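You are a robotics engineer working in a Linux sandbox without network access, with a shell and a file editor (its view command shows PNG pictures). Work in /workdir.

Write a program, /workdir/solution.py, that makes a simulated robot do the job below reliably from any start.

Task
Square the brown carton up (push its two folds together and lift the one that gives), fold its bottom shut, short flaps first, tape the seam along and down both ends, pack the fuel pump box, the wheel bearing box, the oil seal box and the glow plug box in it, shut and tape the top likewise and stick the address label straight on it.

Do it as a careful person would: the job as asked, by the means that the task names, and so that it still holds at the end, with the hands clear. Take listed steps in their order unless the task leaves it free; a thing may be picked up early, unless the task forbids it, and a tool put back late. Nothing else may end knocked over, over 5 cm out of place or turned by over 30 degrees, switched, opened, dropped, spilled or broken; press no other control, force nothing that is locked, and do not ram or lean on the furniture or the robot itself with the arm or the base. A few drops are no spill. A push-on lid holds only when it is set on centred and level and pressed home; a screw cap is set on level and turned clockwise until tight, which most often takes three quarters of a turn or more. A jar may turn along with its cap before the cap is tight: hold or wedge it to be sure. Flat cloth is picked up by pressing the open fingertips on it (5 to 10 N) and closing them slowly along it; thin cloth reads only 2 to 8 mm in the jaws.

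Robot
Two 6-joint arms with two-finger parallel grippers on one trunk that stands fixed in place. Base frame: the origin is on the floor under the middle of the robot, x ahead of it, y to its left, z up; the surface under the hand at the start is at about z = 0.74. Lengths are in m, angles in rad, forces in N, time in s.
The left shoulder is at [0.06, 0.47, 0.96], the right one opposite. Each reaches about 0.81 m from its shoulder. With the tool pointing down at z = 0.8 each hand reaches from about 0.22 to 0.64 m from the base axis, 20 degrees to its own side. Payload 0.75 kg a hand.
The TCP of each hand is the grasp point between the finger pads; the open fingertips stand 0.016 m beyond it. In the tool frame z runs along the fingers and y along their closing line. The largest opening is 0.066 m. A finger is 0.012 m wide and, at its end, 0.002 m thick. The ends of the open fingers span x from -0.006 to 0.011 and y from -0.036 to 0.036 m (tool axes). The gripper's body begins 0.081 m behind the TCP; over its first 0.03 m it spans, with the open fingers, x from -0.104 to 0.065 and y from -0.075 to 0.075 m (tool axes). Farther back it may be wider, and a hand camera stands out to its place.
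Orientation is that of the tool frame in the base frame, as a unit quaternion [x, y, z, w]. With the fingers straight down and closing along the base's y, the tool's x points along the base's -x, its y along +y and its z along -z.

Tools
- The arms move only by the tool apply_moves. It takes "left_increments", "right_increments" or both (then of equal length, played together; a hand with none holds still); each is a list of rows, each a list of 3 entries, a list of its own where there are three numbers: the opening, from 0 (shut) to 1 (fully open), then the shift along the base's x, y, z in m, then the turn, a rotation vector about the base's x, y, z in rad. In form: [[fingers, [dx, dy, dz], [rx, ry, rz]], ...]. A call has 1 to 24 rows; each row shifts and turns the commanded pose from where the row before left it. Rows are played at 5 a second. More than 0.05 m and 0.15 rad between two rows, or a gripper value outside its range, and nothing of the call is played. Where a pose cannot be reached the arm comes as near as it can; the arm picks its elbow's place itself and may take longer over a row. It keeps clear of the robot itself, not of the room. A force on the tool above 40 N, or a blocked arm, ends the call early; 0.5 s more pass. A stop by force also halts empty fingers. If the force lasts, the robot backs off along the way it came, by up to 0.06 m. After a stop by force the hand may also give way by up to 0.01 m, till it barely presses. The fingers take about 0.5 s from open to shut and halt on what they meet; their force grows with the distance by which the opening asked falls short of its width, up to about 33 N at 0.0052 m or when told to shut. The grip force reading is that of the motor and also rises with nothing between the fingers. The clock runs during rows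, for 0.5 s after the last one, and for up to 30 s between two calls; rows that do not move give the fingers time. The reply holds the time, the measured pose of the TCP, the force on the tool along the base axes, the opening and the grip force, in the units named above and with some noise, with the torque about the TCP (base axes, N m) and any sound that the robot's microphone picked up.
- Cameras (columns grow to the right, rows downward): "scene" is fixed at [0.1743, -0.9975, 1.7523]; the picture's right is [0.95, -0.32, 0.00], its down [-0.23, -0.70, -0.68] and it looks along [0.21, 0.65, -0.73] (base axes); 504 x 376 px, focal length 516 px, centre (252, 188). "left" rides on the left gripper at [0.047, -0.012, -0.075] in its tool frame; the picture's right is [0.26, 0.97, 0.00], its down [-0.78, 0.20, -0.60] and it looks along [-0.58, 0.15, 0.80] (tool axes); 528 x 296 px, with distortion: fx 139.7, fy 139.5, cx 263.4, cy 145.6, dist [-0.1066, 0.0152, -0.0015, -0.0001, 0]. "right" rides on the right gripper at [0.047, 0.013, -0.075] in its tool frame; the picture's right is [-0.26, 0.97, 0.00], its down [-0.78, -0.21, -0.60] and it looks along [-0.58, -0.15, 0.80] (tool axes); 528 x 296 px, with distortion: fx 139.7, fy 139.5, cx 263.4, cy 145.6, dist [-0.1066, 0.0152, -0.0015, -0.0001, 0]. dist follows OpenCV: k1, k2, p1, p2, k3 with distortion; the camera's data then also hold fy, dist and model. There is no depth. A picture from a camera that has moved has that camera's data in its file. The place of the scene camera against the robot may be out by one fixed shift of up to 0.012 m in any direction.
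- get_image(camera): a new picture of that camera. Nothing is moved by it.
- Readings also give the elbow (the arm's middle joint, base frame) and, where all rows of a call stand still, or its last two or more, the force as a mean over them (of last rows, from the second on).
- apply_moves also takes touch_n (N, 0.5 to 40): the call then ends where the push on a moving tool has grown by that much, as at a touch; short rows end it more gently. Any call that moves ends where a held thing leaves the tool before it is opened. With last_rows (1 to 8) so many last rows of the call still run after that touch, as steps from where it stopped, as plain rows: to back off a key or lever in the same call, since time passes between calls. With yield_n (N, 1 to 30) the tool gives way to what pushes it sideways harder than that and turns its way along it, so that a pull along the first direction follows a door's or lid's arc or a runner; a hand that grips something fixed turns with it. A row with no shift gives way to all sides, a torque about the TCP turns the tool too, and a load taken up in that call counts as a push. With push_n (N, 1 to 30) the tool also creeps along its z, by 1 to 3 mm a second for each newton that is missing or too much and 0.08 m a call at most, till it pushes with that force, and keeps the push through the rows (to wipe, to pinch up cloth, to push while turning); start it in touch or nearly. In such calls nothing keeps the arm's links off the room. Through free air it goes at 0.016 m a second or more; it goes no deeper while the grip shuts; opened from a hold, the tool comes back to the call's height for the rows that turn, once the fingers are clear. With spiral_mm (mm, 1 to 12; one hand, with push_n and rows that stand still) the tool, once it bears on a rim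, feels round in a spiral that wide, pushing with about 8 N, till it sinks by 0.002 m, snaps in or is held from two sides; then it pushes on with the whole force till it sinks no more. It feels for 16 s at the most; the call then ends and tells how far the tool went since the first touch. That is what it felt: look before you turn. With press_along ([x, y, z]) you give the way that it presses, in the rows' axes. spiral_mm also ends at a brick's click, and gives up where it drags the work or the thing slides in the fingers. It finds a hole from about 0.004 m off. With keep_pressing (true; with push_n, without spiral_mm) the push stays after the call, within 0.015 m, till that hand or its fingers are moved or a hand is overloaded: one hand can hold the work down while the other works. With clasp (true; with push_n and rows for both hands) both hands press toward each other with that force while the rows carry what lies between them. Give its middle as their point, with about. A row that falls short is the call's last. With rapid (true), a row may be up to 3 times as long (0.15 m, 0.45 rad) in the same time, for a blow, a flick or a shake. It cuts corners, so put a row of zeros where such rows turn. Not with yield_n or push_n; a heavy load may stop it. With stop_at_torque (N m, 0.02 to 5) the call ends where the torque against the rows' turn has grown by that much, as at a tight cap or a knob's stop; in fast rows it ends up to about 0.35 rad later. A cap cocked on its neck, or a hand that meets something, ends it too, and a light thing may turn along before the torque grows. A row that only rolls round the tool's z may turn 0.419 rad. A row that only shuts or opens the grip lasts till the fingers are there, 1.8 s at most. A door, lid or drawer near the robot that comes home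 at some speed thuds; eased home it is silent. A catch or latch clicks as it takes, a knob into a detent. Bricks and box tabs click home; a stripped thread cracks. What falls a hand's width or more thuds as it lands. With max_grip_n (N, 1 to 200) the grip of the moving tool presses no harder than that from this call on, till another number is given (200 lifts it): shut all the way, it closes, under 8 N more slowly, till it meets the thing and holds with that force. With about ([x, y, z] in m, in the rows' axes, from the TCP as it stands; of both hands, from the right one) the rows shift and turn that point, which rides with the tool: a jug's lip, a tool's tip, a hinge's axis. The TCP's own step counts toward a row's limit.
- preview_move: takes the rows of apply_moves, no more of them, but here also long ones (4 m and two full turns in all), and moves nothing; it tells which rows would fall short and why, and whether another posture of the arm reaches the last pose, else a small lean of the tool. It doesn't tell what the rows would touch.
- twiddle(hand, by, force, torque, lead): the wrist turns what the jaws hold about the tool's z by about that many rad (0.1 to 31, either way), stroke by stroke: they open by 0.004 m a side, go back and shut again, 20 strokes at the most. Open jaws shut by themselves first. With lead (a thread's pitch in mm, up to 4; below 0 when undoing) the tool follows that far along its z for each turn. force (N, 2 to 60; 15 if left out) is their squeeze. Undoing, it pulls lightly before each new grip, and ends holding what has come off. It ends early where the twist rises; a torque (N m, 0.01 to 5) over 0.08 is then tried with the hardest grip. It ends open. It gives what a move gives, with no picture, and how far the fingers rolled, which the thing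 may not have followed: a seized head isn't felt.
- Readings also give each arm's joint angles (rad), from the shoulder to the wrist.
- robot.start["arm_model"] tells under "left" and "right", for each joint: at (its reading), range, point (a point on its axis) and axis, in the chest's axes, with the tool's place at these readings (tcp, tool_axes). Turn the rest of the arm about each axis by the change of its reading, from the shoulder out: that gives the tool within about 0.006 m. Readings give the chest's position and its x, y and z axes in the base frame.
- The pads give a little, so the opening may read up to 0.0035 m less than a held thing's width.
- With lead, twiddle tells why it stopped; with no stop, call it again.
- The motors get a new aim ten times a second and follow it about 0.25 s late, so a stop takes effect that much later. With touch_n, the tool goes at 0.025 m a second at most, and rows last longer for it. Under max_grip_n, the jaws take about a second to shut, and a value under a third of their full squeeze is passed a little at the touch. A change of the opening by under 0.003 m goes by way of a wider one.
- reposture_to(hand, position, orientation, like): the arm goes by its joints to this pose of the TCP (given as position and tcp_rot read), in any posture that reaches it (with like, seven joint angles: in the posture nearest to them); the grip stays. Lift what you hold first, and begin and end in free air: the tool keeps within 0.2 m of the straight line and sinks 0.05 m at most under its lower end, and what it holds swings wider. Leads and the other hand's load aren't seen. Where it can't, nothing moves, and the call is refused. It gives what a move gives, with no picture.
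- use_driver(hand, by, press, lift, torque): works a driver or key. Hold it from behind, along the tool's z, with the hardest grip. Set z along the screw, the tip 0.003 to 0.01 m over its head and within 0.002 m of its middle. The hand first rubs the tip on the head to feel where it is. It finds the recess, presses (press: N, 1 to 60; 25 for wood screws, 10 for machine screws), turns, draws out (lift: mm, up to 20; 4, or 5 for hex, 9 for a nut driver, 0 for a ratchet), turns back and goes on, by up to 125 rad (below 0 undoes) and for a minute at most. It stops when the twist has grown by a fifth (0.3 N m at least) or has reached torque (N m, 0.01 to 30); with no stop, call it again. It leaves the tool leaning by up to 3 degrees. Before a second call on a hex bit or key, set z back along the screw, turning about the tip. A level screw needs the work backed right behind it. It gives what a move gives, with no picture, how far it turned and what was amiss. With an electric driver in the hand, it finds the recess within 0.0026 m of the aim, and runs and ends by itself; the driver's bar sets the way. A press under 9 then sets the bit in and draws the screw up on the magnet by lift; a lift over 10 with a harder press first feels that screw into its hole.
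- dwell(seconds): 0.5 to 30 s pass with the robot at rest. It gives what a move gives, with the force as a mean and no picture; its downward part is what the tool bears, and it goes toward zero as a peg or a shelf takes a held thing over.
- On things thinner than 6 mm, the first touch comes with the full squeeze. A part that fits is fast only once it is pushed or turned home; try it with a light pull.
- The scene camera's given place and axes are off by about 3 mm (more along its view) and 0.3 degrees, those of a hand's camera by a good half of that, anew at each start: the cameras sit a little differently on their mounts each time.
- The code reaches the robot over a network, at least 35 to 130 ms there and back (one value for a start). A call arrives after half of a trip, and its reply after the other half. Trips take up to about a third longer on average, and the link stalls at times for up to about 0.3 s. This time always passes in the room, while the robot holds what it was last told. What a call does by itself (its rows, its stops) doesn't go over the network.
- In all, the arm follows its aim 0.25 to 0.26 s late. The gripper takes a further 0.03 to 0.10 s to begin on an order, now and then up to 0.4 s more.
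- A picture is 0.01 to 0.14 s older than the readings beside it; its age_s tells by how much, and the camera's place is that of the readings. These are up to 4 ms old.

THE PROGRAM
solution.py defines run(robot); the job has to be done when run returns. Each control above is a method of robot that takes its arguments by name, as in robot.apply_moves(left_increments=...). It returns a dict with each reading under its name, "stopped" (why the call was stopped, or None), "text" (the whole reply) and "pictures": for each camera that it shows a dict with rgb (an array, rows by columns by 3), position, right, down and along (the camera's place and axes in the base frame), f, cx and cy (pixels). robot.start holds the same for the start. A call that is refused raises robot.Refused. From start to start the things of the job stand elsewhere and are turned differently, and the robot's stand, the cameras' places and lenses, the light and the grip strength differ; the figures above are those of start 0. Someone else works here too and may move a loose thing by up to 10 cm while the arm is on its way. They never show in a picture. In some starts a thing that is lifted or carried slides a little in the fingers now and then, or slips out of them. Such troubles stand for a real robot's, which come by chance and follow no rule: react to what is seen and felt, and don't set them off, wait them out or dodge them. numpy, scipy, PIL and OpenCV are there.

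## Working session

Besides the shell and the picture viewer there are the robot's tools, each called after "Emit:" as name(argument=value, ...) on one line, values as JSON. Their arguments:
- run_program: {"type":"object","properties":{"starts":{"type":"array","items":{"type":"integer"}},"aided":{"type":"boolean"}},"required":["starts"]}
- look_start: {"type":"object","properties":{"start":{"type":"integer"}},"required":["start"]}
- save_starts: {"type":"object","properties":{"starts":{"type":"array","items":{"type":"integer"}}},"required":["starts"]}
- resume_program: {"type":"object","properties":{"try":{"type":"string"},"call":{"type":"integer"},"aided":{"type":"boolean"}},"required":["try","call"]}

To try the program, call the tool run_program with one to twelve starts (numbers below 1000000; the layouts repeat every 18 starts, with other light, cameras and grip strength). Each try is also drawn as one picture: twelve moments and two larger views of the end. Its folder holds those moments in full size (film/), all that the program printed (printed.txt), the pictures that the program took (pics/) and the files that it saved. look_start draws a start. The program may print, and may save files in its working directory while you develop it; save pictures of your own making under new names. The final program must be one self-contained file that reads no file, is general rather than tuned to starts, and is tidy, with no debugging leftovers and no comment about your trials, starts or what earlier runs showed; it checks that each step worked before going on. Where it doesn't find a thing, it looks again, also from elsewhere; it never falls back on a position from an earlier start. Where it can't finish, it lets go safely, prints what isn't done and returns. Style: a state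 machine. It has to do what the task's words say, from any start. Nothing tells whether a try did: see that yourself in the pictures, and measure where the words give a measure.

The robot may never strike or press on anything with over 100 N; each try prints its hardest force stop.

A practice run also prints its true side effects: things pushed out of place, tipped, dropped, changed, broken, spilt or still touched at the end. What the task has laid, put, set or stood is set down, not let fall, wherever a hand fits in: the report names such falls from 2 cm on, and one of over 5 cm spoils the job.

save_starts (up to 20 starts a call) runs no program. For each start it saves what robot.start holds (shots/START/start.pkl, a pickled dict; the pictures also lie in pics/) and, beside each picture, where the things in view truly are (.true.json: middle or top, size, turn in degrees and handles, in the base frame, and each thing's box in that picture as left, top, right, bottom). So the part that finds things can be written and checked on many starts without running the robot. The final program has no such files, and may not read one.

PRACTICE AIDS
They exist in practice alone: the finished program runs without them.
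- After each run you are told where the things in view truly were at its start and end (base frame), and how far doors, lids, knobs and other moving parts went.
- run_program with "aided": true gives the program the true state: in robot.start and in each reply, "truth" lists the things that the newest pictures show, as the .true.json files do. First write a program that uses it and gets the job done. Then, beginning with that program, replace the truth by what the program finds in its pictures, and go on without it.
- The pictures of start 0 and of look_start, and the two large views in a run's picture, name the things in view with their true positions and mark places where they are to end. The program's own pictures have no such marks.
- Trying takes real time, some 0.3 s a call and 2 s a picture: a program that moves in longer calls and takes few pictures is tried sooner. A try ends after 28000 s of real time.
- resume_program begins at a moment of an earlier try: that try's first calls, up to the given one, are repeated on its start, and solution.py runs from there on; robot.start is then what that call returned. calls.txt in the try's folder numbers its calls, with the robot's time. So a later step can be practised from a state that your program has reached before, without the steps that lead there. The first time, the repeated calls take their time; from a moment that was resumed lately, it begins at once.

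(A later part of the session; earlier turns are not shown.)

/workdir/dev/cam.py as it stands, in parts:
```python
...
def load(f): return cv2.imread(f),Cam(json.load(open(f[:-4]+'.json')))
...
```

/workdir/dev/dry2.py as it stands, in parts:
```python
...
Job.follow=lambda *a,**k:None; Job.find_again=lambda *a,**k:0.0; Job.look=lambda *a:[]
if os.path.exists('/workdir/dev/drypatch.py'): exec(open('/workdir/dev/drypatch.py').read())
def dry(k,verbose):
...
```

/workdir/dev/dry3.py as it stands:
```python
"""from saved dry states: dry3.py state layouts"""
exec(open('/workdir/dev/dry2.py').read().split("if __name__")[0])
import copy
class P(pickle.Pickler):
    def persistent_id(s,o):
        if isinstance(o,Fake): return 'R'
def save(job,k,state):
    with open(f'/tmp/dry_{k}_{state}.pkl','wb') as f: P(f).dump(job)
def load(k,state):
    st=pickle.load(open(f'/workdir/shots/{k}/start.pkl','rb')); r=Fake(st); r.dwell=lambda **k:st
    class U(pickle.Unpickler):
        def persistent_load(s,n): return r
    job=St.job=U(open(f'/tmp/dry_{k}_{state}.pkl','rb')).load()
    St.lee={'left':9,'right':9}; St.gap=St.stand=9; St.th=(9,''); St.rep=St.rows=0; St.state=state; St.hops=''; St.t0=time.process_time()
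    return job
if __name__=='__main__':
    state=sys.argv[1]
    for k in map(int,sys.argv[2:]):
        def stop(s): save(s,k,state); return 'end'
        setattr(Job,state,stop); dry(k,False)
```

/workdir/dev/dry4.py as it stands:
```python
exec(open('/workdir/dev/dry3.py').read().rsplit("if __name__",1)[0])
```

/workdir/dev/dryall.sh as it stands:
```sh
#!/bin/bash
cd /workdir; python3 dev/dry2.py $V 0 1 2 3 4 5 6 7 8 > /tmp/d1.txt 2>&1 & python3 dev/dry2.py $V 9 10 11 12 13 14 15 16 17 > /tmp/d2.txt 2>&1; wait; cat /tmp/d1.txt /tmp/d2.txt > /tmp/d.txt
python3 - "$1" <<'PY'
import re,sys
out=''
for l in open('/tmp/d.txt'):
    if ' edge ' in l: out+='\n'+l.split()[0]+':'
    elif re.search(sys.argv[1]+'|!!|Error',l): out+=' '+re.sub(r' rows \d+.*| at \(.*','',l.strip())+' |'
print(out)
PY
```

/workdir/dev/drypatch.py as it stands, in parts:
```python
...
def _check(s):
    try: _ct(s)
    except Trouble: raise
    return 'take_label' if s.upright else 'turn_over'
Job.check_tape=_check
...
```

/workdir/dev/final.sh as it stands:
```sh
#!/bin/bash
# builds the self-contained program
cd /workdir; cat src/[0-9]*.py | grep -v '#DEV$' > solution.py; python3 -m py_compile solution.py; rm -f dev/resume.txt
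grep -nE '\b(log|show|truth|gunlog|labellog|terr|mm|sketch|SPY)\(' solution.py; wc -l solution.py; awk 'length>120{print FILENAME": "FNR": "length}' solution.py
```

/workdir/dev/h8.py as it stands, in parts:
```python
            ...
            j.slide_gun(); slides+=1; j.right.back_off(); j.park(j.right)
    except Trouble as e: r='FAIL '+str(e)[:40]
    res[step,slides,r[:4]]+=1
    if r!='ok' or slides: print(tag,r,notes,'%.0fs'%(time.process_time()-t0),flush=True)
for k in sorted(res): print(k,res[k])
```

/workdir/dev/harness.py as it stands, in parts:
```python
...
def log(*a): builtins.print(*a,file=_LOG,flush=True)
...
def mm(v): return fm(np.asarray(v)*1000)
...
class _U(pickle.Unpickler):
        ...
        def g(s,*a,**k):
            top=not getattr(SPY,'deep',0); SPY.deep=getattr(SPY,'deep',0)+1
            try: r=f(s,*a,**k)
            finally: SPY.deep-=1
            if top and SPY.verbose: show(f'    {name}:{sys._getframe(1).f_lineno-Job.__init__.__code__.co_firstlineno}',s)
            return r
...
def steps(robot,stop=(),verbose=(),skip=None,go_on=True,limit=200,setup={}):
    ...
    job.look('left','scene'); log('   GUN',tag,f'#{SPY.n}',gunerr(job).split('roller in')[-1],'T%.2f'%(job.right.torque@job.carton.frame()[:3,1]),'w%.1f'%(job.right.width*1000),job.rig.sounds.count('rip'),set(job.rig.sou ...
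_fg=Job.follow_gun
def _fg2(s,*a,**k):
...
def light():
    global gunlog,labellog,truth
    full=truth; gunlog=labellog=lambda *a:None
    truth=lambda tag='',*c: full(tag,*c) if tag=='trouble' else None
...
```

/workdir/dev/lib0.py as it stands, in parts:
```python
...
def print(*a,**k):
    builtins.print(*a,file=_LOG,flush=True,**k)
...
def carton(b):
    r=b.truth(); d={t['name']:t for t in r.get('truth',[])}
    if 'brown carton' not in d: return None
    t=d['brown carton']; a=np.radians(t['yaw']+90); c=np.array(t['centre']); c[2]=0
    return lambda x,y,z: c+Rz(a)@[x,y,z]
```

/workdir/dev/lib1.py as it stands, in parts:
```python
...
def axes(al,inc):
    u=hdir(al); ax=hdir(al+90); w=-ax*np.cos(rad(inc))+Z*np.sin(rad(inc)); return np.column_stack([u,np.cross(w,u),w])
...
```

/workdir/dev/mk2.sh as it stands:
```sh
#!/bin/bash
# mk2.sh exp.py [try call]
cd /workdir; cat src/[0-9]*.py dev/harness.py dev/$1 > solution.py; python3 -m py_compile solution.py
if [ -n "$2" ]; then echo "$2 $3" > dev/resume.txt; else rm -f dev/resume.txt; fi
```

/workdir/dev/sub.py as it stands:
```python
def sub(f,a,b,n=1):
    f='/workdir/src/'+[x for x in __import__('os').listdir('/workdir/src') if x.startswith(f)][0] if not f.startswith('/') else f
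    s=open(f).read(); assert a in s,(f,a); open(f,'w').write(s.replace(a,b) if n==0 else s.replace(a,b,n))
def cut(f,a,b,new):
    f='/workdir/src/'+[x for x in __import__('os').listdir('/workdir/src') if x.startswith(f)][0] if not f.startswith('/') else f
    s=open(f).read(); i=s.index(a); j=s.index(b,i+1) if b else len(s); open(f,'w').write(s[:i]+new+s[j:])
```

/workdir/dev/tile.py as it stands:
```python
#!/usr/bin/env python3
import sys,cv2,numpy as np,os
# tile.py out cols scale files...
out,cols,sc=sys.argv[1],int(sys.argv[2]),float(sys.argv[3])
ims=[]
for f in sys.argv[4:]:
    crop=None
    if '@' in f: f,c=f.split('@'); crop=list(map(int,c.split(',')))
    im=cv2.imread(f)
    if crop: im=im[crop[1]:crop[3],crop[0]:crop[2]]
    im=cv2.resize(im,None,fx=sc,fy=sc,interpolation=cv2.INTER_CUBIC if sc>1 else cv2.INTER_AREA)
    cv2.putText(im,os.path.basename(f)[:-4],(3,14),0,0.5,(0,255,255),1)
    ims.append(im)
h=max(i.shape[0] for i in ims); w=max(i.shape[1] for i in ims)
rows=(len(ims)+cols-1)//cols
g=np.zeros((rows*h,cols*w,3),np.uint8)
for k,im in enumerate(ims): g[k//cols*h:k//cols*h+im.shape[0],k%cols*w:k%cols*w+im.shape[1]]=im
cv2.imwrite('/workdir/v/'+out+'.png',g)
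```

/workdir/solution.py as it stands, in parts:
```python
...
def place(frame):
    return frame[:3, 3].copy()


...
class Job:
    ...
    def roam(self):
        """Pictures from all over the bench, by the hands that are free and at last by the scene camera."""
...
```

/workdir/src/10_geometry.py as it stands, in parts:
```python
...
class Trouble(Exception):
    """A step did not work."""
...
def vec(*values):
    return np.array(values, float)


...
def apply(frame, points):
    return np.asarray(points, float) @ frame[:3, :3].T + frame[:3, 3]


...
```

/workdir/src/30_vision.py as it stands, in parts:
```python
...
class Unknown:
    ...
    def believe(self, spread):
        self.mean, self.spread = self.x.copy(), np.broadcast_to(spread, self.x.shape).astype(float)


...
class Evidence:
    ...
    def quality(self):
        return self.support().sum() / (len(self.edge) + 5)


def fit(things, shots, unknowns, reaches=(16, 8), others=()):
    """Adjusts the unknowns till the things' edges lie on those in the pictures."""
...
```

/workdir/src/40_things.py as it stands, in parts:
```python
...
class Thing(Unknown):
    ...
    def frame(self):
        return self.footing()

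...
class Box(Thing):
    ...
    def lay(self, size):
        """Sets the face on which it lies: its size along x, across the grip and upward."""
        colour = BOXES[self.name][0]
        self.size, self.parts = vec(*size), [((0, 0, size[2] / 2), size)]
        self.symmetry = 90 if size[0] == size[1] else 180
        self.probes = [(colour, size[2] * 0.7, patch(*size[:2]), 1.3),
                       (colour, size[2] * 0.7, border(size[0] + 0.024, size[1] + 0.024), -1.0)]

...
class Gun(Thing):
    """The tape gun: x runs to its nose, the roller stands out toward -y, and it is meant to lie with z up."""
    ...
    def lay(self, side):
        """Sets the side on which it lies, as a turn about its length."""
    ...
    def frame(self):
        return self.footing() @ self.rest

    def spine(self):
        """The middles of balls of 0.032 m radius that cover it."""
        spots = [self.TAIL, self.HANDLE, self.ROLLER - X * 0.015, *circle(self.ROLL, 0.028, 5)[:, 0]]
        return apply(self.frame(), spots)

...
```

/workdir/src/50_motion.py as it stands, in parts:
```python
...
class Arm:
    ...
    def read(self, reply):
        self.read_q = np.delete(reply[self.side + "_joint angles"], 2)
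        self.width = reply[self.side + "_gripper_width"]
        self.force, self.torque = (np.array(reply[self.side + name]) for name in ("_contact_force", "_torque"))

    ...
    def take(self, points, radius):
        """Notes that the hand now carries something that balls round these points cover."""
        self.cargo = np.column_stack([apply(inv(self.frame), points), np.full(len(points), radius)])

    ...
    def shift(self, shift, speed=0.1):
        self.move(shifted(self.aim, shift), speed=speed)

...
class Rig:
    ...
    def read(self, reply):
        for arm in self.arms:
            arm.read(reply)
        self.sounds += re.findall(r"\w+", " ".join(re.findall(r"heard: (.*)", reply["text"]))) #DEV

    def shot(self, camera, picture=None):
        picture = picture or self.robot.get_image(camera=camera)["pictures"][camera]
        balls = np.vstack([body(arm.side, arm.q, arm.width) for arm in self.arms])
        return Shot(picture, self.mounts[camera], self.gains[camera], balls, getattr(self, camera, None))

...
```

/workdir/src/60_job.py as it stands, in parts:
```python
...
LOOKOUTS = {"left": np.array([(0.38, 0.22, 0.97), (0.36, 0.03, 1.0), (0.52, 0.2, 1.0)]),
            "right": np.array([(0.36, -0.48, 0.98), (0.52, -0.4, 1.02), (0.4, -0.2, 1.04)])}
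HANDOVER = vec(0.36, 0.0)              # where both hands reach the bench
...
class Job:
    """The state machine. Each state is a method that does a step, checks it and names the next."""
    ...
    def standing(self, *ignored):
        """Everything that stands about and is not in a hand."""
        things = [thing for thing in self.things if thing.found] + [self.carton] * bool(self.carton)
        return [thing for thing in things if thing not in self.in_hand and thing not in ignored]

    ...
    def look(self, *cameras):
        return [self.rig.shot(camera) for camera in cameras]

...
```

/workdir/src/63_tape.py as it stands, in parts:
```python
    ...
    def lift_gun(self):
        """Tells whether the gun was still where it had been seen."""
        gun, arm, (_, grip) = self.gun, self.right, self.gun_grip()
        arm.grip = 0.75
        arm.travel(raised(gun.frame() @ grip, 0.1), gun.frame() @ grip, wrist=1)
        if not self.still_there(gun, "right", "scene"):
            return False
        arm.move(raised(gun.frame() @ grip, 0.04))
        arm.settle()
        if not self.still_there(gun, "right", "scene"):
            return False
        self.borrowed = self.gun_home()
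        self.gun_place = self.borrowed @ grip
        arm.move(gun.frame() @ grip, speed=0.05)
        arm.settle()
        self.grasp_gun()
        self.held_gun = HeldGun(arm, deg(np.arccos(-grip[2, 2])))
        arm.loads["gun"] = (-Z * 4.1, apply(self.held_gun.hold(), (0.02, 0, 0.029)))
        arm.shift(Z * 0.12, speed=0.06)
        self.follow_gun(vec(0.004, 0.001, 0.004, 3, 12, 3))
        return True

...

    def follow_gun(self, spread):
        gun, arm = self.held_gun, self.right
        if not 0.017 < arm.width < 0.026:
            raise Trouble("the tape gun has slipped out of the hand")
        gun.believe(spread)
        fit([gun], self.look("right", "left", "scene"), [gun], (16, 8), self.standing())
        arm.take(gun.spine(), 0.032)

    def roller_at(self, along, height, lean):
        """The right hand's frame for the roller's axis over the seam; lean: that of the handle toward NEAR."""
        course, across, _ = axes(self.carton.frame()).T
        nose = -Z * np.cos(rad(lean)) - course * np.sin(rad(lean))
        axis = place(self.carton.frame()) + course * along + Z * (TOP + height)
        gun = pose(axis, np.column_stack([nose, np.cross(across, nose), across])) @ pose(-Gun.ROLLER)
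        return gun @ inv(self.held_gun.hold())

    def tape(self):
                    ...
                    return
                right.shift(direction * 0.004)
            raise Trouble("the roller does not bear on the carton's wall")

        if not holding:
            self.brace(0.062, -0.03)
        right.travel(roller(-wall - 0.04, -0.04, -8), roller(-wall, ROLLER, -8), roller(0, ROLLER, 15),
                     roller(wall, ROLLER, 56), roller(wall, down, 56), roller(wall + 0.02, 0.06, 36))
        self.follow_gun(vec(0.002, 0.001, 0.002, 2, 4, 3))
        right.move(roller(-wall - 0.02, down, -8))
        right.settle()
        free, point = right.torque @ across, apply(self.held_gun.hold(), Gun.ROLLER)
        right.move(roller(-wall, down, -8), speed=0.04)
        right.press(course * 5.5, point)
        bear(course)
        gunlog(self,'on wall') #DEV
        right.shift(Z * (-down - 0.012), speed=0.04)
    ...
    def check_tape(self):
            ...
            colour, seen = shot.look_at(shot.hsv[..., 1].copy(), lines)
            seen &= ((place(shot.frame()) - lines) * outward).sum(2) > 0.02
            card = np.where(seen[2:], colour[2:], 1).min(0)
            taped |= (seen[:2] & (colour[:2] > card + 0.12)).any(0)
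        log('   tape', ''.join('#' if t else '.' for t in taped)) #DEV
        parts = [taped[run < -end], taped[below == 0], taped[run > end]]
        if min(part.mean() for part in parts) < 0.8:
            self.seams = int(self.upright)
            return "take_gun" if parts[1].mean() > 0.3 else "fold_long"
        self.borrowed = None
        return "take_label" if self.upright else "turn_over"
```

View /workdir/v/a116.png

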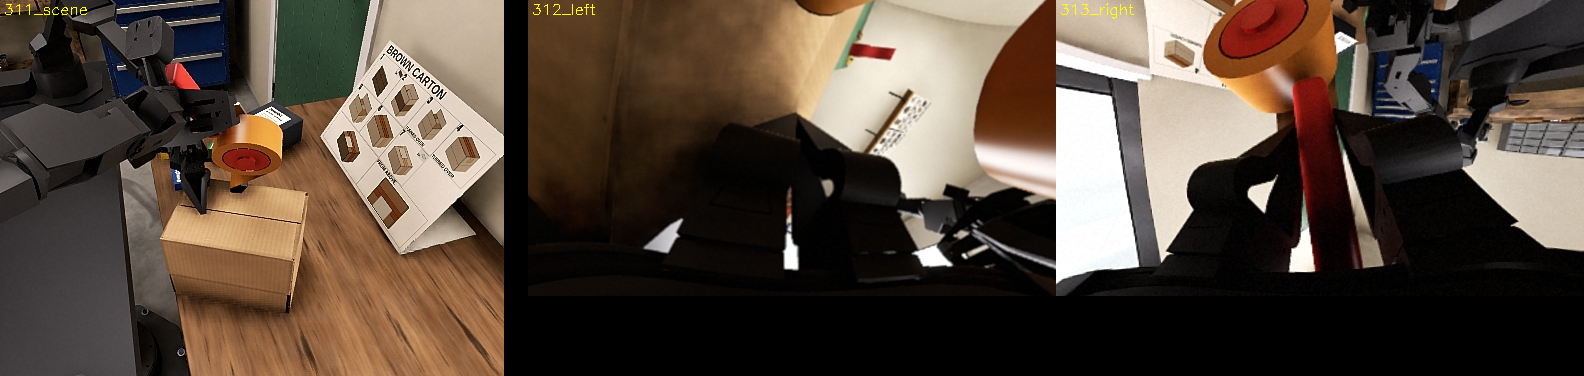

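```bash
cd /workdir && sed -n '/^class Unknown/,/^def white_balance/p' src/30_vision.py | head -40; sed -n '/^def fit/,/^$/p' src/30_vision.py; sed -n '/^def locate(/,/^def locate_fallen/p' src/40_things.py; head -20 dev/h7.py; ls runs/107_start112/pics | grep png | awk -F_ '$1>330 && $1<620' | tr '\n' ' ' | sed 's/.png//g; s/_right/r/g; s/_left/l/g; s/_scene/s/g'
```

```text
class Unknown:
    """Numbers to be estimated, with what is believed of them beforehand."""

    def __init__(self, value, spread=0.0):
        self.x = np.array(value, float)
        self.believe(spread)

    def believe(self, spread):
        self.mean, self.spread = self.x.copy(), np.broadcast_to(spread, self.x.shape).astype(float)


@lru_cache
def pixel_rays(lens, width, height):
    """Unit rays, in the camera's axes, of every second pixel."""
    fx, fy, cx, cy, k1, k2 = lens[:6]
    x, y = np.meshgrid((np.arange(0, width, 2) + 0.5 - cx) / fx, (np.arange(0, height, 2) + 0.5 - cy) / fy)
    true, seen = np.linspace(0, 3, 300), np.hypot(x, y) + 1e-9
    scale = np.interp(seen, true * (1 + k1 * true ** 2 + k2 * true ** 4), true) / seen
    rays = np.dstack([x * scale, y * scale, np.ones_like(x)])
    return (rays / norm(rays, axis=2, keepdims=True)).astype(np.float32)


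class Shot:
    """One picture. Its camera's frame follows the calibration."""

    def __init__(self, picture, mount, gains, balls, arm=None):
        self.rgb = np.asarray(picture["rgb"], np.uint8)
        self.size = vec(*self.rgb.shape[1::-1])
        self.given = pose(picture["position"], np.column_stack([picture[k] for k in ("right", "down", "along")]))
        self.lens = (picture["f"], picture.get("fy", picture["f"]), picture["cx"], picture["cy"],
                     *picture.get("dist", [0] * 5)[:4])
        self.mount, self.gains, self.side = mount, gains, arm and arm.side
        self.unknowns = [mount]
        if arm:
            self.q, self.offsets, self.play = arm.read_q, arm.offsets, Unknown(np.zeros(6), JOINT_PLAY)
            self.given = inv(forward(arm.side, self.q)) @ self.given
            self.unknowns += [self.offsets, self.play]
        image = self.rgb.astype(np.float32)
        self.smooth = cv2.GaussianBlur(image, (0, 0), 0.6)
        self.level = cv2.GaussianBlur(image.mean(2), (0, 0), 2.5) + 25
def fit(things, shots, unknowns, reaches=(16, 8), others=()):
    """Adjusts the unknowns till the things' edges lie on those in the pictures."""
    for stage, reach in enumerate((*reaches, 5)):
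        evidence = Evidence(things, shots, unknowns, reach, others)
        if len(evidence.edge):
            step = evidence.search(0.4 ** stage) if stage < len(reaches) else np.zeros(len(evidence.free))
            evidence.take(evidence.polish(step))
    return Evidence(things, shots, [], 5, others)

def locate(thing, shots, others=(), centre=(0.5, -0.15), radius=0.62):
    """Finds a thing by its colours and lays it on its edges. Tells whether it was found."""
    before, small, starts, trials = thing.x.copy(), isinstance(thing, Box), [], []
    for match, x in sightings(thing, shots, others, centre, radius):
        apart = all(abs(wrap(x[2] - other[2], thing.symmetry)) > (20 if small else 100) for other, _ in starts)
        if match > 0.25 and apart and len(starts) < 5:
            starts.append((x, 1.0))
    for x, doubt in starts + ([(before, 0.4)] if thing.found else []):
        thing.x = x.copy()
        thing.believe(vec(0.01, 0.01, 8 if small else 4) * doubt)
        quality = fit([thing], shots, [thing], (16, 8) if small else (10,), others).quality()
        trials.append((quality * thing.likeness(shots, others) ** 0.25, thing.x.copy()))
    thing.quality, x = max(trials, key=first, default=(0, before))
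    thing.x = x if thing.quality > 0.33 else before
    return thing.quality > 0.33


def locate_fallen(thing, shots, others, tops):
exec(open('/workdir/dev/dry4.py').read())
for k,side,x in [(12,-90,(499,-489,-185)),(0,90,(480,-456,-31)),(1,90,(588,-430,-64)),(3,-90,(568,-448,-103)),(16,-90,(618,-324,37)),(7,-90,(427,-466,-16)),(0,90,(442,-505,-66)),(16,90,(577,-358,48)),(17,-90,(573,-397,19)),(3,90,(529,-477,98)),(3,-90,(428,-473,-7)),(0,90,(487,-614,51)),(7,90,(598,-357,117))]:
    j=load(k,'pack'); gun=j.gun; arm=j.right; gun.lay(side); gun.x=vec(x[0]/1000,x[1]/1000,x[2]); room=j.room(gun)
    def rolling(sense, tilt, roll):
        start = pose(apply(gun.frame(), Gun.HANDLE) + Z * 0.005, leaning(gun.x[2], tilt, roll))
        end = raised(turned(start, spin(heading(gun.x[2]) * rad(-55 * sense)), place(start)), 0.021)
        return [raised(start, 0.12), start, raised(start, 0.015), end, end @ pose(Z * -0.06)]
    out=f'{k} {side} {x}'
    for sense in (np.sign(side),-np.sign(side)):
        bed = apply(gun.footing(), level(patch(0.34, 0.12, (0, 0.08 * sense), 8), 0.03))
        out+=f' | room {room(bed).min()*1000:.0f} edge {(bed[:,0].min()-j.edge)*1000:.0f} '+' '.join('%.1f'%max(arm.posture_for(rolling(sense,t,r),1)[1] for r in (0,180)) for t in (-30,-10,10,30,45))
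    print(out)
for k,x in [(12,(425,-508,-8)),(7,(497,-485,-3)),(17,(610,-352,-69)),(16,(527,-571,229))]:
    j=load(k,'pack'); gun=j.gun; j.borrowed=gun.footing(); gun.lay(180); gun.x=vec(x[0]/1000,x[1]/1000,x[2]); arm=j.right; tail,length=Gun.HANDLE-X*0.04,0.28
    def arc(frame, roll, *leans):
        course = unit(frame[:3, 0] * FLAT)
        return [pose(apply(frame, tail) + (course * (1 - np.sin(rad(lean))) + Z * np.cos(rad(lean))) * length, leaning(azimuth(course), tilt, roll)) for lean, tilt in leans]
    def lifting(roll,t):
        way = arc(gun.frame(), roll, (90, t), (70, t), (50, t), (35, t)); return [raised(way[0], 0.1), *way, raised(way[-1], 0.1)]
    def laying(roll):
334l 336l 338l 341r 343r 345r 347s 364l 366l 368l 371r 373r 375r 377s 394l 396l 398l 401r 403r 405r 407s 424l 426l 428l 431r 433r 435r 437s 453l 456l 458l 461r 463r 465r 467s 483l 485l 487l 491r 493r 495r 497s 499r 500s 501r 502s 504r 505s 527l 529l 532l 535r 537r 539r 541s 557l 559l 561l 564r 567r 569r 571s 573r 574s 575r 576s 577r 578s 602l 604l 606l 609r 612r 614r 616s 618r 619s 
```

```bash
cd /workdir && P=runs/107_start112/pics; python3 dev/tile.py a112 3 0.9 $P/341_right.png $P/343_right.png $P/371_right.png $P/491_right.png $P/499_right.png $P/535_right.png; cat > /tmp/q3.py <<'E'
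import glob,pickle,sys,os
os.chdir('/tmp')
exec(''.join(open(f).read() for f in sorted(glob.glob('/workdir/src/[0-9]*.py')))+open('/workdir/dev/harness.py').read())
SPY=None
def shots_of(job,run,ns):
    out=[]
    for n in ns:
        c,p,t,l=pickle.load(open(f'/workdir/runs/{run}/p{n:04d}.pkl','rb')); job.rig.read(l); out.append(job.rig.shot(c,p))
    return out
if __name__=='__main__':
  for run in sys.argv[1:]:
    L=open(f'/workdir/runs/{run}/log.txt').read()
    marks=[int(x) for x in re.findall(r'=== tape at call (\d+)',L)]
    for m in marks:
      for n in [int(x) for x in re.findall(r'follow_gun #(\d+)',L) if 0<=int(x)-m<14]:
        job=_U(open(f'/workdir/runs/{run}/job_{m}.pkl','rb')).load()[0]; g=job.held_gun; x0=g.x.copy(); sh=shots_of(job,run,range(n-2,n+1)); out=f'{run} #{n} {x0[4]:.0f}:'
        for d in (-30,-20,-15,-10,-5,0,5,10,15,20):
            g.x=x0*vec(0,0,0,0,1,0)+np.eye(6)[4]*d; g.believe(vec(0.004,0.001,0.004,3,6,3)); q=fit([g],sh,[g],(16,8),job.standing()).quality(); out+=f' {g.x[4]:.0f}/{q*100:.0f}'
        print(out,flush=True)
E
ls runs/09[5-9]*/log.txt | cut -d/ -f2 | tr '\n' ' '; python3 /tmp/q3.py 108_start116 098_start50 $(ls runs/099*/log.txt | cut -d/ -f2 | head -3)
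```

```text
095_start23 095_start27 097_start23 098_start15 098_start16 098_start2 098_start21 098_start27 098_start36 098_start38 098_start44 098_start50 098_start51 098_start53 098_start6 099_start16 108_start116 #239 48: 20/30 48/63 48/63 48/63 48/63 48/63 48/63 53/36 55/36 69/31
108_start116 #246 48: 22/32 49/57 49/57 49/57 49/57 49/57 49/57 59/33 59/33 67/30Traceback (most recent call last):
  File "/tmp/q3.py", line 18, in <module>
    g.x=x0*vec(0,0,0,0,1,0)+np.eye(6)[4]*d; g.believe(vec(0.004,0.001,0.004,3,6,3)); q=fit([g],sh,[g],(16,8),job.standing()).quality(); out+=f' {g.x[4]:.0f}/{q*100:.0f}'
                                                                                       ~~~^^^^^^^^^^^^^^^^^^^^^^^^^^^^^^^^^^
  File "<string>", line 452, in fit
  File "<string>", line 368, in __init__
  File "<string>", line 347, in slopes
  File "<string>", line 698, in edges
  File "<string>", line 724, in rims
  File "<string>", line 695, in rims
AttributeError: 'HeldGun' object has no attribute 'side'. Did you mean: 'spine'?
```

View /workdir/v/a112.png

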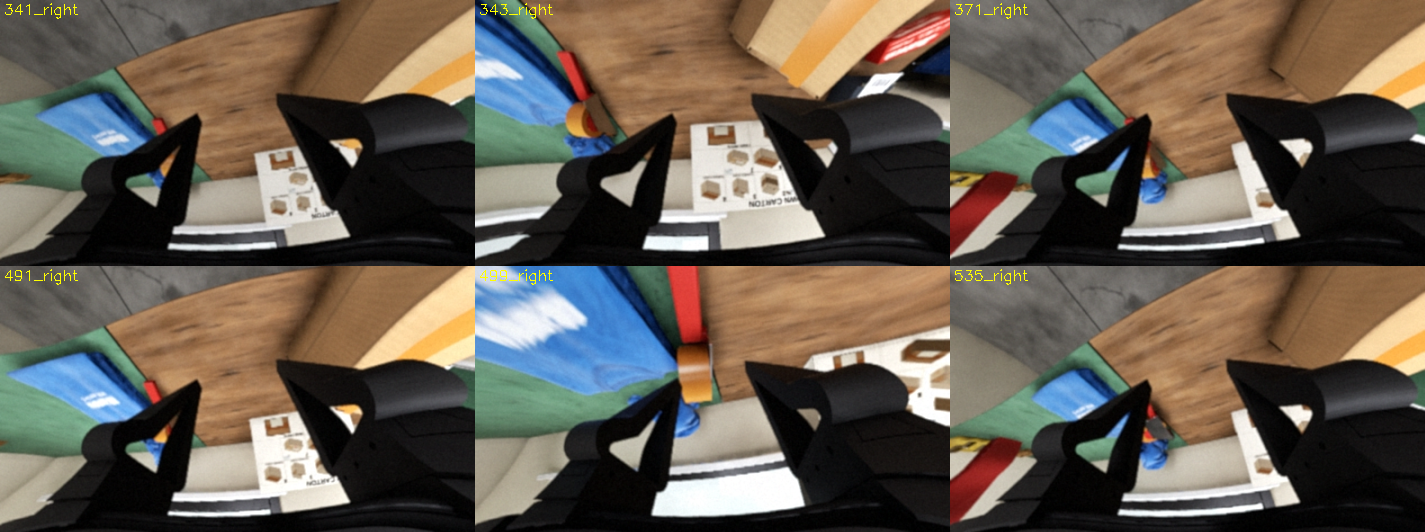

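```bash
cd /workdir && sed -i "s/g=job.held_gun; x0/g=job.held_gun; g.lay(0); job.gun.lay(0); x0/; s/for d in (-30,-20,-15,-10,-5,0,5,10,15,20)/for d in (-16,-12,-8,-4,0,4,8,12,16)/" /tmp/q3.py && (OMP_NUM_THREADS=1 python3 /tmp/q3.py 098_start{50,15,16,2,21,27} > /tmp/o1.txt 2>&1 & OMP_NUM_THREADS=1 python3 /tmp/q3.py 098_start{36,38,44,51,53,6} > /tmp/o2.txt 2>&1; wait); cat /tmp/o1.txt /tmp/o2.txt | sed 's/098_start//' | python3 -c "
import sys,re,numpy as np
R=[]
for l in sys.stdin:
    v=np.array(re.findall(r' (\d+)/(\d+)',l),float)
    if len(v)!=9: print(l[:150]); continue
    b=v[v[:,1].argmax()]; ok=np.abs(v[:,0]-b[0])<=1.5; R.append((b[0],b[1],max(v[~ok,1],default=0),*ok))
R=np.array(R); print(len(R),'slant',R[:,0].min(),R[:,0].max(),'best q',np.sort(R[:,1])[:8],'false q',np.sort(R[:,2])[-8:],'margin',np.sort(R[:,1]-R[:,2])[:6],'converge',R[:,3:].mean(0).round(2))"
```

```text
48 slant 25.0 55.0 best q [48. 48. 52. 52. 52. 53. 53. 53.] false q [33. 33. 35. 36. 36. 46. 47. 47.] margin [ 1.  2.  9. 16. 19. 21.] converge [0.98 0.98 0.98 0.98 0.96 0.98 0.96 0.9  0.71]
```

```bash
cd /workdir && python3 - <<'E'
exec(open('/workdir/dev/sub.py').read())
cut('63','    def follow_gun(self, spread):','    def roller_at','''    def follow_gun(self):
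        """Sees how the gun sits in the jaws, where it may have drooped or slid."""
        gun, arm = self.held_gun, self.right
        if not 0.017 < arm.width < 0.026:
            raise Trouble("the tape gun has slipped out of the hand")
        shots, before, trials = self.look("right", "left", "scene"), gun.x.copy(), []
        for slant in (before[4], *range(24, 65, 8)):
            gun.x = np.r_[before[:4], slant, before[5]]
            gun.believe(vec(0.004, 0.001, 0.004, 3, 6, 3))
            trials.append((fit([gun], shots, [gun], (16, 8), self.standing()).quality(), gun.x.copy()))
        _, gun.x = max(trials, key=first)
        log('   slants',*['%.0f/%.0f'%(x[4],q*100) for q,x in trials]) #DEV
        arm.take(gun.spine(), 0.032)

''')
sub('63','''        arm.shift(Z * 0.12, speed=0.06)
        self.follow_gun(vec(0.004, 0.001, 0.004, 3, 12, 3))''','''        arm.take(self.held_gun.spine(), 0.032)
        arm.shift(Z * 0.12, speed=0.06)
        self.follow_gun()''')
sub('63','self.follow_gun(vec(0.002, 0.001, 0.002, 2, 4, 3))','self.follow_gun()')
sub('63','''            return "take_gun" if parts[1].mean() > 0.3 else "fold_long"
''','''            if parts[1].mean() < 0.3:
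                raise Trouble("there is no tape on the seam")
            return "take_gun"
''')
sub('60','''"right": np.array([(0.36, -0.48, 0.98), (0.52, -0.4, 1.02), (0.4, -0.2, 1.04)])}''','''"right": np.array([(0.44, -0.66, 0.98), (0.36, -0.48, 0.98), (0.52, -0.4, 1.02), (0.4, -0.2, 1.04)])}''')
E
cat > /tmp/q4.py <<'E'
__name__='x'; exec(open('/tmp/q3.py').read())
for run in sys.argv[1:]:
    L=open(f'/workdir/runs/{run}/log.txt').read()
    for m in [int(x) for x in re.findall(r'=== tape at call (\d+)',L)]:
        for n in [int(x) for x in re.findall(r'follow_gun #(\d+)',L) if 0<int(x)-m<14]:
            job=_U(open(f'/workdir/runs/{run}/job_{m}.pkl','rb')).load()[0]; g=job.held_gun; g.lay(0); job.gun.lay(0); x0=g.x.copy(); sh=shots_of(job,run,range(n-2,n+1))
            T=[x for k in range(n-2,n+1) for x in pickle.load(open(f'/workdir/runs/{run}/p{k:04d}.pkl','rb'))[2] or [] if 'gun' in x['name']]
            if not T: continue
            def err():
                f=g.frame(); ec=T[0]['centre']-apply(f,(0,0,0.029)); eh=T[0]['handles'][0]-apply(f,Gun.HANDLE-X*0.007); return axes(job.carton.frame()).T@(ec+(ec-eh)*1.5)*1000
            g.believe(vec(0.002, 0.001, 0.002, 2, 4, 3)); fit([g],sh,[g],(16,8),job.standing()); a=err(); g.x=x0.copy(); job.look=lambda *c:sh; t=time.process_time(); _fg(job); print(*a,*err(),time.process_time()-t)
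E
(OMP_NUM_THREADS=1 python3 /tmp/q4.py 108_start116 098_start{50,15,16,2,21,27} > /tmp/o1.txt 2>&1 & OMP_NUM_THREADS=1 python3 /tmp/q4.py 098_start{36,38,44,51,53,6} > /tmp/o2.txt 2>&1; wait); python3 -c "
import numpy as np
R=np.vstack([np.loadtxt(f'/tmp/o{i}.txt') for i in (1,2)]); print(len(R),'mean',R.mean(0).round(1),'sd',R.std(0).round(1),'max',np.abs(R).max(0).round(1))" || tail -5 /tmp/o1.txt
```

```text
25 mean [ 0.1 -1.9 -1.   0.1 -2.3 -1.   0.8] sd [4.  2.9 1.3 4.  2.2 1.5 0.1] max [6.5 7.3 4.5 6.5 6.4 4.9 1. ]
```

```bash
cd /workdir && sed -i 's/^_fg=Job.follow_gun/_fg=Job.follow_gun/' dev/harness.py && dev/dryall.sh '!!' | tr '\n' ' '; echo; python3 - <<'E'
exec(open('/workdir/dev/dry4.py').read())
for k in (0,4,8,12):
    j=load(k,'pack'); j.rig.shot=lambda c:(c,mm(place(j.right.aim)) if c=='right' else ''); 
    for n in range(3): print(k,[s[1] for s in j.roam() if s[0]=='right'])
E
dev/final.sh; cp solution.py keep/sol_110.py; rm -rf keep/src_110; cp -r src keep/src_110
```

```text
 0: !! check_tape: there is no tape on the seam line 20 | 1: !! check_tape: there is no tape on the seam line 20 | 2: !! check_tape: there is no tape on the seam line 20 | 3: !! check_tape: there is no tape on the seam line 20 | 4: !! check_tape: there is no tape on the seam line 20 | 5: !! check_tape: there is no tape on the seam line 20 | 6: !! check_tape: there is no tape on the seam line 20 | 7: !! check_tape: there is no tape on the seam line 20 | 8: !! check_tape: there is no tape on the seam line 20 | 9: !! check_tape: there is no tape on the seam line 20 | 10: !! check_tape: there is no tape on the seam line 20 | 11: !! check_tape: there is no tape on the seam line 20 | 12: !! check_tape: there is no tape on the seam line 20 | 13: !! check_tape: there is no tape on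 the seam line 20 | 14: !! check_tape: there is no tape on the seam line 20 | 15: !! check_tape: there is no tape on the seam line 20 | 16: !! check_tape: there is no tape on the seam line 20 | 17: !! check_tape: there is no tape on the seam line 20 | 
0 ['(418,-640,980)', '(338,-460,980)', '(498,-380,1020)', '(378,-180,1040)']
0 ['(442,-690,980)', '(362,-510,980)', '(522,-430,1020)', '(402,-230,1040)']
0 ['(459,-637,980)', '(379,-457,980)', '(539,-377,1020)', '(419,-177,1040)']
4 ['(418,-640,980)', '(338,-460,980)', '(498,-380,1020)', '(378,-180,1040)']
4 ['(442,-690,980)', '(362,-510,980)', '(522,-430,1020)', '(402,-230,1040)']
4 ['(459,-637,980)', '(379,-457,980)', '(539,-377,1020)', '(419,-177,1040)']
8 ['(418,-640,980)', '(338,-460,980)', '(498,-380,1020)', '(378,-180,1040)']
8 ['(442,-690,980)', '(362,-510,980)', '(522,-430,1020)', '(402,-230,1040)']
8 ['(459,-637,980)', '(379,-457,980)', '(539,-377,1020)', '(419,-177,1040)']
12 ['(418,-640,980)', '(338,-460,980)', '(498,-380,1020)', '(378,-180,1040)']
12 ['(442,-690,980)', '(362,-510,980)', '(522,-430,1020)', '(402,-230,1040)']
12 ['(459,-637,980)', '(379,-457,980)', '(539,-377,1020)', '(419,-177,1040)']
2509 solution.py
```

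```bash
cd /workdir && python3 - <<'E'
exec(open('/workdir/dev/sub.py').read())
sub('/workdir/dev/drypatch.py',"    except Trouble: raise\n","    except Trouble as e:\n        if 'no tape' not in str(e): raise\n")
E
dev/dryall.sh '!!' | tr '\n' ' '; cat > dev/x12.py <<'E'
def run(robot):
    light(); good=Job.follow_gun
    def bad(s): s.held_gun.x=vec(0,0,0,0,29,0); Job.follow_gun=good
    Job.follow_gun=bad
    steps(robot,stop=('turn_over',),limit=14)
E
dev/mk2.sh x12.py 108_start116 239
```

```text
 0: 1: 2: 3: 4: 5: 6: 7: 8: 9: 10: 11: 12: 13: 14: 15: 16: 17: 
```

Emit:
resume_program(try="108_start116", call=239, aided=true)

```text
start 116: the program ran to its end; ended at 778 s after 269 calls; force stops 0; side effects: none; picture: runs/110_start116/film.png
truly, at the start (base frame, m): fuel pump box middle [0.439, 0.286, 0.76], turned 167.0 degrees; brown carton inside top [0.379, -0.099, 0.818], turned -97.0 degrees; wheel bearing box middle [0.324, 0.098, 0.752], turned 89.0 degrees; oil seal box middle [0.437, 0.179, 0.756], turned -123.0 degrees; glow plug box middle [0.328, 0.198, 0.754], turned -11.0 degrees; address label middle [0.561, 0.187, 0.815], turned -66.0 degrees; label feeder middle [0.585, 0.198, 0.777], turned -66.0 degrees; brown carton left bottom flap middle [0.344, -0.059, 0.748], turned to 0.0 degrees (shut 90.0, open 0.0); brown carton front bottom flap middle [0.335, -0.093, 0.742], turned to 0.0 degrees (shut 90.0, open 0.0); brown carton back bottom flap middle [0.317, -0.242, 0.751], turned to 0.0 degrees (shut 90.0, open 0.0); brown carton left wall middle [0.428, -0.069, 0.748], turned to 2.0 degrees (shut 90.0, open 0.0); brown carton right bottom flap middle [0.316, -0.277, 0.744], turned to -0.0 degrees (shut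 90.0, open 0.0); brown carton back wall middle [0.405, -0.253, 0.751], turned to 178.0 degrees (shut 90.0, open 0.0); brown carton left top flap middle [0.512, -0.08, 0.748], turned to 0.0 degrees (shut 90.0, open 0.0); brown carton right wall middle [0.401, -0.288, 0.744], turned to 2.0 degrees (shut 90.0, open 0.0); brown carton front top flap middle [0.512, -0.115, 0.742], turned to 0.0 degrees (shut 90.0, open 0.0)
truly, at the end (base frame, m): brown carton middle [0.322, -0.026, 0.866], turned 167.0 degrees; fuel pump box middle [0.439, 0.286, 0.76], turned 167.0 degrees; wheel bearing box middle [0.324, 0.098, 0.752], turned 89.0 degrees; oil seal box middle [0.437, 0.179, 0.756], turned -123.0 degrees; glow plug box middle [0.328, 0.198, 0.754], turned -11.0 degrees; address label middle [0.561, 0.187, 0.815], turned -66.0 degrees; brown carton front bottom flap middle [0.316, -0.055, 0.94], turned to 52.9 degrees (shut 90.0, open 0.0); label feeder middle [0.585, 0.198, 0.777], turned -66.0 degrees; folded blue t-shirt middle [0.459, -0.847, 0.769], turned -89.0 degrees; brown carton front top flap middle [0.322, -0.026, 0.778], turned to 0.9 degrees (shut 90.0, open 0.0); folded blue t-shirt middle [0.476, -0.842, 0.749], turned -91.0 degrees; brown carton right bottom flap middle [0.232, -0.085, 0.914], turned to 88.3 degrees (shut 90.0, open 0.0); brown carton left bottom flap middle [0.376, -0.116, 0.914], turned to 88.3 degrees (shut 90.0, open 0.0); brown carton right wall middle [0.195, -0.076, 0.866], turned to 88.5 degrees (shut 90.0, open 0.0); red tape gun middle [0.571, -0.466, 0.769], turned 11.0 degrees; brown carton back bottom flap middle [0.292, -0.145, 0.94], turned to 52.8 degrees (shut 90.0, open 0.0)
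truly, parts that move: brown carton left bottom flap turns from 90 (shut) to 0 (open) degrees: 0 at the start, 0 to 117.2 on the way, 88.3 at the end; brown carton front bottom flap turns from 90 (shut) to 0 (open) degrees: 0 at the start, -6.4 to 90.4 on the way, 52.9 at the end; brown carton back bottom flap turns from 90 (shut) to 0 (open) degrees: 0 at the start, -27.7 to 90.3 on the way, 52.8 at the end; brown carton left wall turns from 90 (shut) to 0 (open) degrees: 2 at the start, 2 to 135 on the way, 88.5 at the end; brown carton right bottom flap turns from 90 (shut) to 0 (open) degrees: -0 at the start, -0 to 112.7 on the way, 88.3 at the end; brown carton back wall turns from 90 (shut) to 0 (open) degrees: 178 at the start, 45 to 178 on the way, 91.5 at the end; brown carton left top flap turns from 90 (shut) to 0 (open) degrees: 0 at the start, -1 to 0 on the way, -0.8 at the end; brown carton right wall turns from 90 (shut) to 0 (open) degrees: 2 at the start, 2 to 135 on the way, 88.5 at the end
check_tape: there is no tape on the seam
fold_long: the first long flap does not go down
fold_long: the right arm does not reach [ 0.41 -0.13  1.12]
fold_long: the right arm does not reach [ 0.42 -0.13  1.12]
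fold_long: the right arm does not reach [ 0.39 -0.12  1.12]
fold_long: the right arm does not reach [ 0.39 -0.12  1.12]
```

```bash
cd /workdir && cut -c1-190 runs/110_start116/log.txt | grep -v "down?\|again #"
```

```text
=== put_gun_back at call 294 t=404 cpu=1
=== check_tape at call 308 t=424 cpu=3
   wide ['0.23', '0.23']
  follow #315 o(325,-93,866) az158 w(-0.02,0.13,0.99) th89 U(52,88,62,88) L(1,1,1,-1) | q0.23 e(65,-104,0) r(8,0,-7) th-3 U(38,2,28,2)
   tape .......................#......###..#.....####.##.................
TROUBLE check_tape there is no tape on the seam
 #315 l (358,272,1029) e(-2,2,-1) r(-0,1,0) F(0,-1,-0) w0.0 lee0.92
 #315 r (263,-126,963) e(2,1,-0) r(0,-0,-0) F(2,2,1) w65.7 lee0.91
   TRUTH trouble #318 o(320,-82,866) az167 w(-0.00,0.00,1.00) th89 U(52,88,62,88) L(1,1,1,-1)
=== recover at call 318 t=444 cpu=5
   wide ['0.22', '0.21']
  follow #349 no truth
   wide ['0.22', '0.20']
  follow #349 no truth
   carton [90. 90. 90. 90.] 0.22 o(404,-183,866) az165 w(0.00,0.00,1.00) th85 U(89,84,88,85) L(0,0,0,0)
   wide ['0.21', '0.21']
  follow #349 no truth
   wide ['0.21', '0.21']
  follow #349 no truth
   carton [50. 80. 50. 80.] 0.21 o(401,-185,866) az167 w(0.00,0.00,1.00) th86 U(78,78,43,83) L(0,0,0,0)
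   wide ['0.21', '0.20']
  follow #349 no truth
   wide ['0.21', '0.21']
  follow #349 no truth
   carton [50. 80. 50. 80.] 0.21 o(403,-184,866) az165 w(0.00,0.00,1.00) th86 U(88,83,68,71) L(0,0,0,0)
   FALLEN tape gun True 0.59 0 (571,-463,740) 10 TRUE [0.571, -0.466, 0.769] 11.0 tilt 0
=== fold_long at call 349 t=483 cpu=28
TROUBLE fold_long the first long flap does not go down
 #370 l (351,-167,958) e(13,1,32) r(-3,-1,2) F(-0,6,38) w0.0 lee0.27
 #370 r (386,-205,1130) e(1,-1,-1) r(-0,0,-0) F(-4,-1,-2) w65.7 lee0.05
   TRUTH trouble #373 o(302,-103,866) az166 w(0.00,0.00,1.00) th89 U(90,90,65,90) L(-1,1,3,-1)
=== recover at call 373 t=537 cpu=29
   wide ['0.20', '0.26']
  follow #403 no truth
   wide ['0.26', '0.26']
  follow #403 no truth
   carton [88.72288563 84.26979959 88.14985863 85.06886066] 0.26 o(432,-130,866) az165 w(0.00,0.00,1.00) th88 U(72,90,52,85) L(0,0,0,0)
   wide ['0.21', '0.24']
  follow #403 no truth
   wide ['0.21', '0.27']
  follow #403 no truth
   carton [50. 80. 50. 80.] 0.27 o(431,-130,866) az165 w(0.00,0.00,1.00) th88 U(54,89,46,84) L(0,0,0,0)
   wide ['0.20', '0.23']
  follow #403 no truth
   wide ['0.23', '0.24']
  follow #403 no truth
   carton [50. 80. 50. 80.] 0.23 o(464,-131,866) az170 w(0.00,0.00,1.00) th87 U(51,91,51,81) L(0,0,0,0)
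   FALLEN tape gun True 0.55 0 (571,-463,740) 11 TRUE [0.571, -0.466, 0.769] 11.0 tilt 0
=== fold_long at call 403 t=577 cpu=54
TROUBLE fold_long the right arm does not reach [ 0.41 -0.13  1.12]
 #403 l (359,270,1030) e(-1,-0,0) r(-0,-0,-0) F(3,-1,1) w66.0 lee0.93
 #403 r (300,-620,1031) e(0,0,1) r(-0,0,-0) F(2,-1,0) w65.7 lee0.92
   TRUTH trouble #406 o(304,-100,866) az167 w(0.00,-0.00,1.00) th88 U(53,88,53,88) L(1,1,3,-1)
=== recover at call 406 t=577 cpu=54
   wide ['0.27', '0.26']
  follow #437 no truth
   wide ['0.26', '0.26']
  follow #437 no truth
   carton [54.30010615 88.93982278 45.76548056 83.54396663] 0.26 o(435,-130,866) az166 w(0.00,0.00,1.00) th88 U(50,90,57,85) L(0,0,0,0)
   wide ['0.26', '0.25']
  follow #437 no truth
   wide ['0.26', '0.26']
  follow #437 no truth
   carton [50.         80.         45.76548056 80.        ] 0.26 o(435,-130,866) az166 w(0.00,0.00,1.00) th88 U(50,91,57,86) L(0,0,0,0)
   wide ['0.26', '0.26']
  follow #437 no truth
   wide ['0.26', '0.26']
  follow #437 no truth
   carton [50. 80. 50. 80.] 0.26 o(434,-130,866) az166 w(0.00,0.00,1.00) th87 U(51,90,56,86) L(0,0,0,0)
   FALLEN tape gun True 0.63 0 (571,-463,740) 10 TRUE [0.571, -0.466, 0.769] 11.0 tilt 0
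=== fold_long at call 437 t=639 cpu=76
TROUBLE fold_long the right arm does not reach [ 0.42 -0.13  1.12]
 #437 l (359,269,1030) e(-1,-1,0) r(-0,0,0) F(1,0,0) w66.0 lee0.93
 #437 r (301,-619,1030) e(1,1,0) r(-0,0,0) F(2,-1,2) w65.7 lee0.92
   TRUTH trouble #440 o(304,-100,866) az167 w(0.00,-0.00,1.00) th88 U(53,88,53,88) L(1,1,3,-1)
=== recover at call 440 t=639 cpu=76
   wide ['0.31', '0.31']
  follow #471 no truth
   wide ['0.31', '0.30']
  follow #471 no truth
   carton [50.62404159 90.06920248 56.34083649 85.83309549] 0.31 o(408,-124,866) az166 w(0.00,0.00,1.00) th90 U(48,92,52,78) L(0,0,0,0)
   wide ['0.26', '0.31']
  follow #471 no truth
   wide ['0.31', '0.30']
  follow #471 no truth
   carton [50. 80. 50. 80.] 0.31 o(408,-124,866) az166 w(0.00,0.00,1.00) th90 U(48,93,52,78) L(0,0,0,0)
   wide ['0.28', '0.30']
  follow #471 no truth
   wide ['0.28', '0.31']
  follow #471 no truth
   carton [50. 80. 50. 80.] 0.31 o(407,-123,866) az166 w(0.00,0.00,1.00) th91 U(48,88,52,104) L(0,0,0,0)
   FALLEN tape gun True 0.59 0 (570,-463,740) 10 TRUE [0.571, -0.466, 0.769] 11.0 tilt 0
=== fold_long at call 471 t=696 cpu=99
TROUBLE fold_long the right arm does not reach [ 0.39 -0.12  1.12]
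 #471 l (360,270,1029) e(-0,-0,-1) r(-0,-0,-0) F(3,-1,-0) w66.0 lee0.94
 #471 r (302,-620,1031) e(2,-0,1) r(0,-0,0) F(1,-1,1) w65.7 lee0.92
   TRUTH trouble #474 o(304,-100,866) az167 w(0.00,-0.00,1.00) th88 U(53,88,53,88) L(1,1,3,-1)
=== recover at call 474 t=696 cpu=99
   wide ['0.28', '0.27']
  follow #505 no truth
   wide ['0.28', '0.27']
  follow #505 no truth
   carton [ 48.27140328  88.0253074   51.5456119  104.45974493] 0.28 o(409,-123,866) az167 w(0.00,0.00,1.00) th92 U(47,98,50,107) L(0,0,0,0)
   wide ['0.28', '0.27']
  follow #505 no truth
   wide ['0.28', '0.27']
  follow #505 no truth
   carton [48.27140328 80.         50.         80.        ] 0.28 o(411,-124,866) az167 w(0.00,0.00,1.00) th89 U(47,96,50,84) L(0,0,0,0)
   wide ['0.28', '0.27']
  follow #505 no truth
   wide ['0.28', '0.27']
  follow #505 no truth
   carton [50. 80. 50. 80.] 0.28 o(411,-124,866) az166 w(0.00,0.00,1.00) th89 U(47,96,50,86) L(0,0,0,0)
   FALLEN tape gun True 0.57 0 (571,-463,740) 11 TRUE [0.571, -0.466, 0.769] 11.0 tilt 0
=== fold_long at call 505 t=755 cpu=122
TROUBLE fold_long the right arm does not reach [ 0.39 -0.12  1.12]
 #505 l (361,270,1030) e(1,-0,-0) r(-0,-0,-0) F(1,-1,1) w66.0 lee0.93
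 #505 r (300,-620,1030) e(0,-0,0) r(0,-0,0) F(2,-1,1) w65.7 lee0.92
   TRUTH trouble #508 o(304,-100,866) az167 w(0.00,-0.00,1.00) th88 U(53,88,53,88) L(1,1,3,-1)
=== recover at call 508 t=755 cpu=122
```

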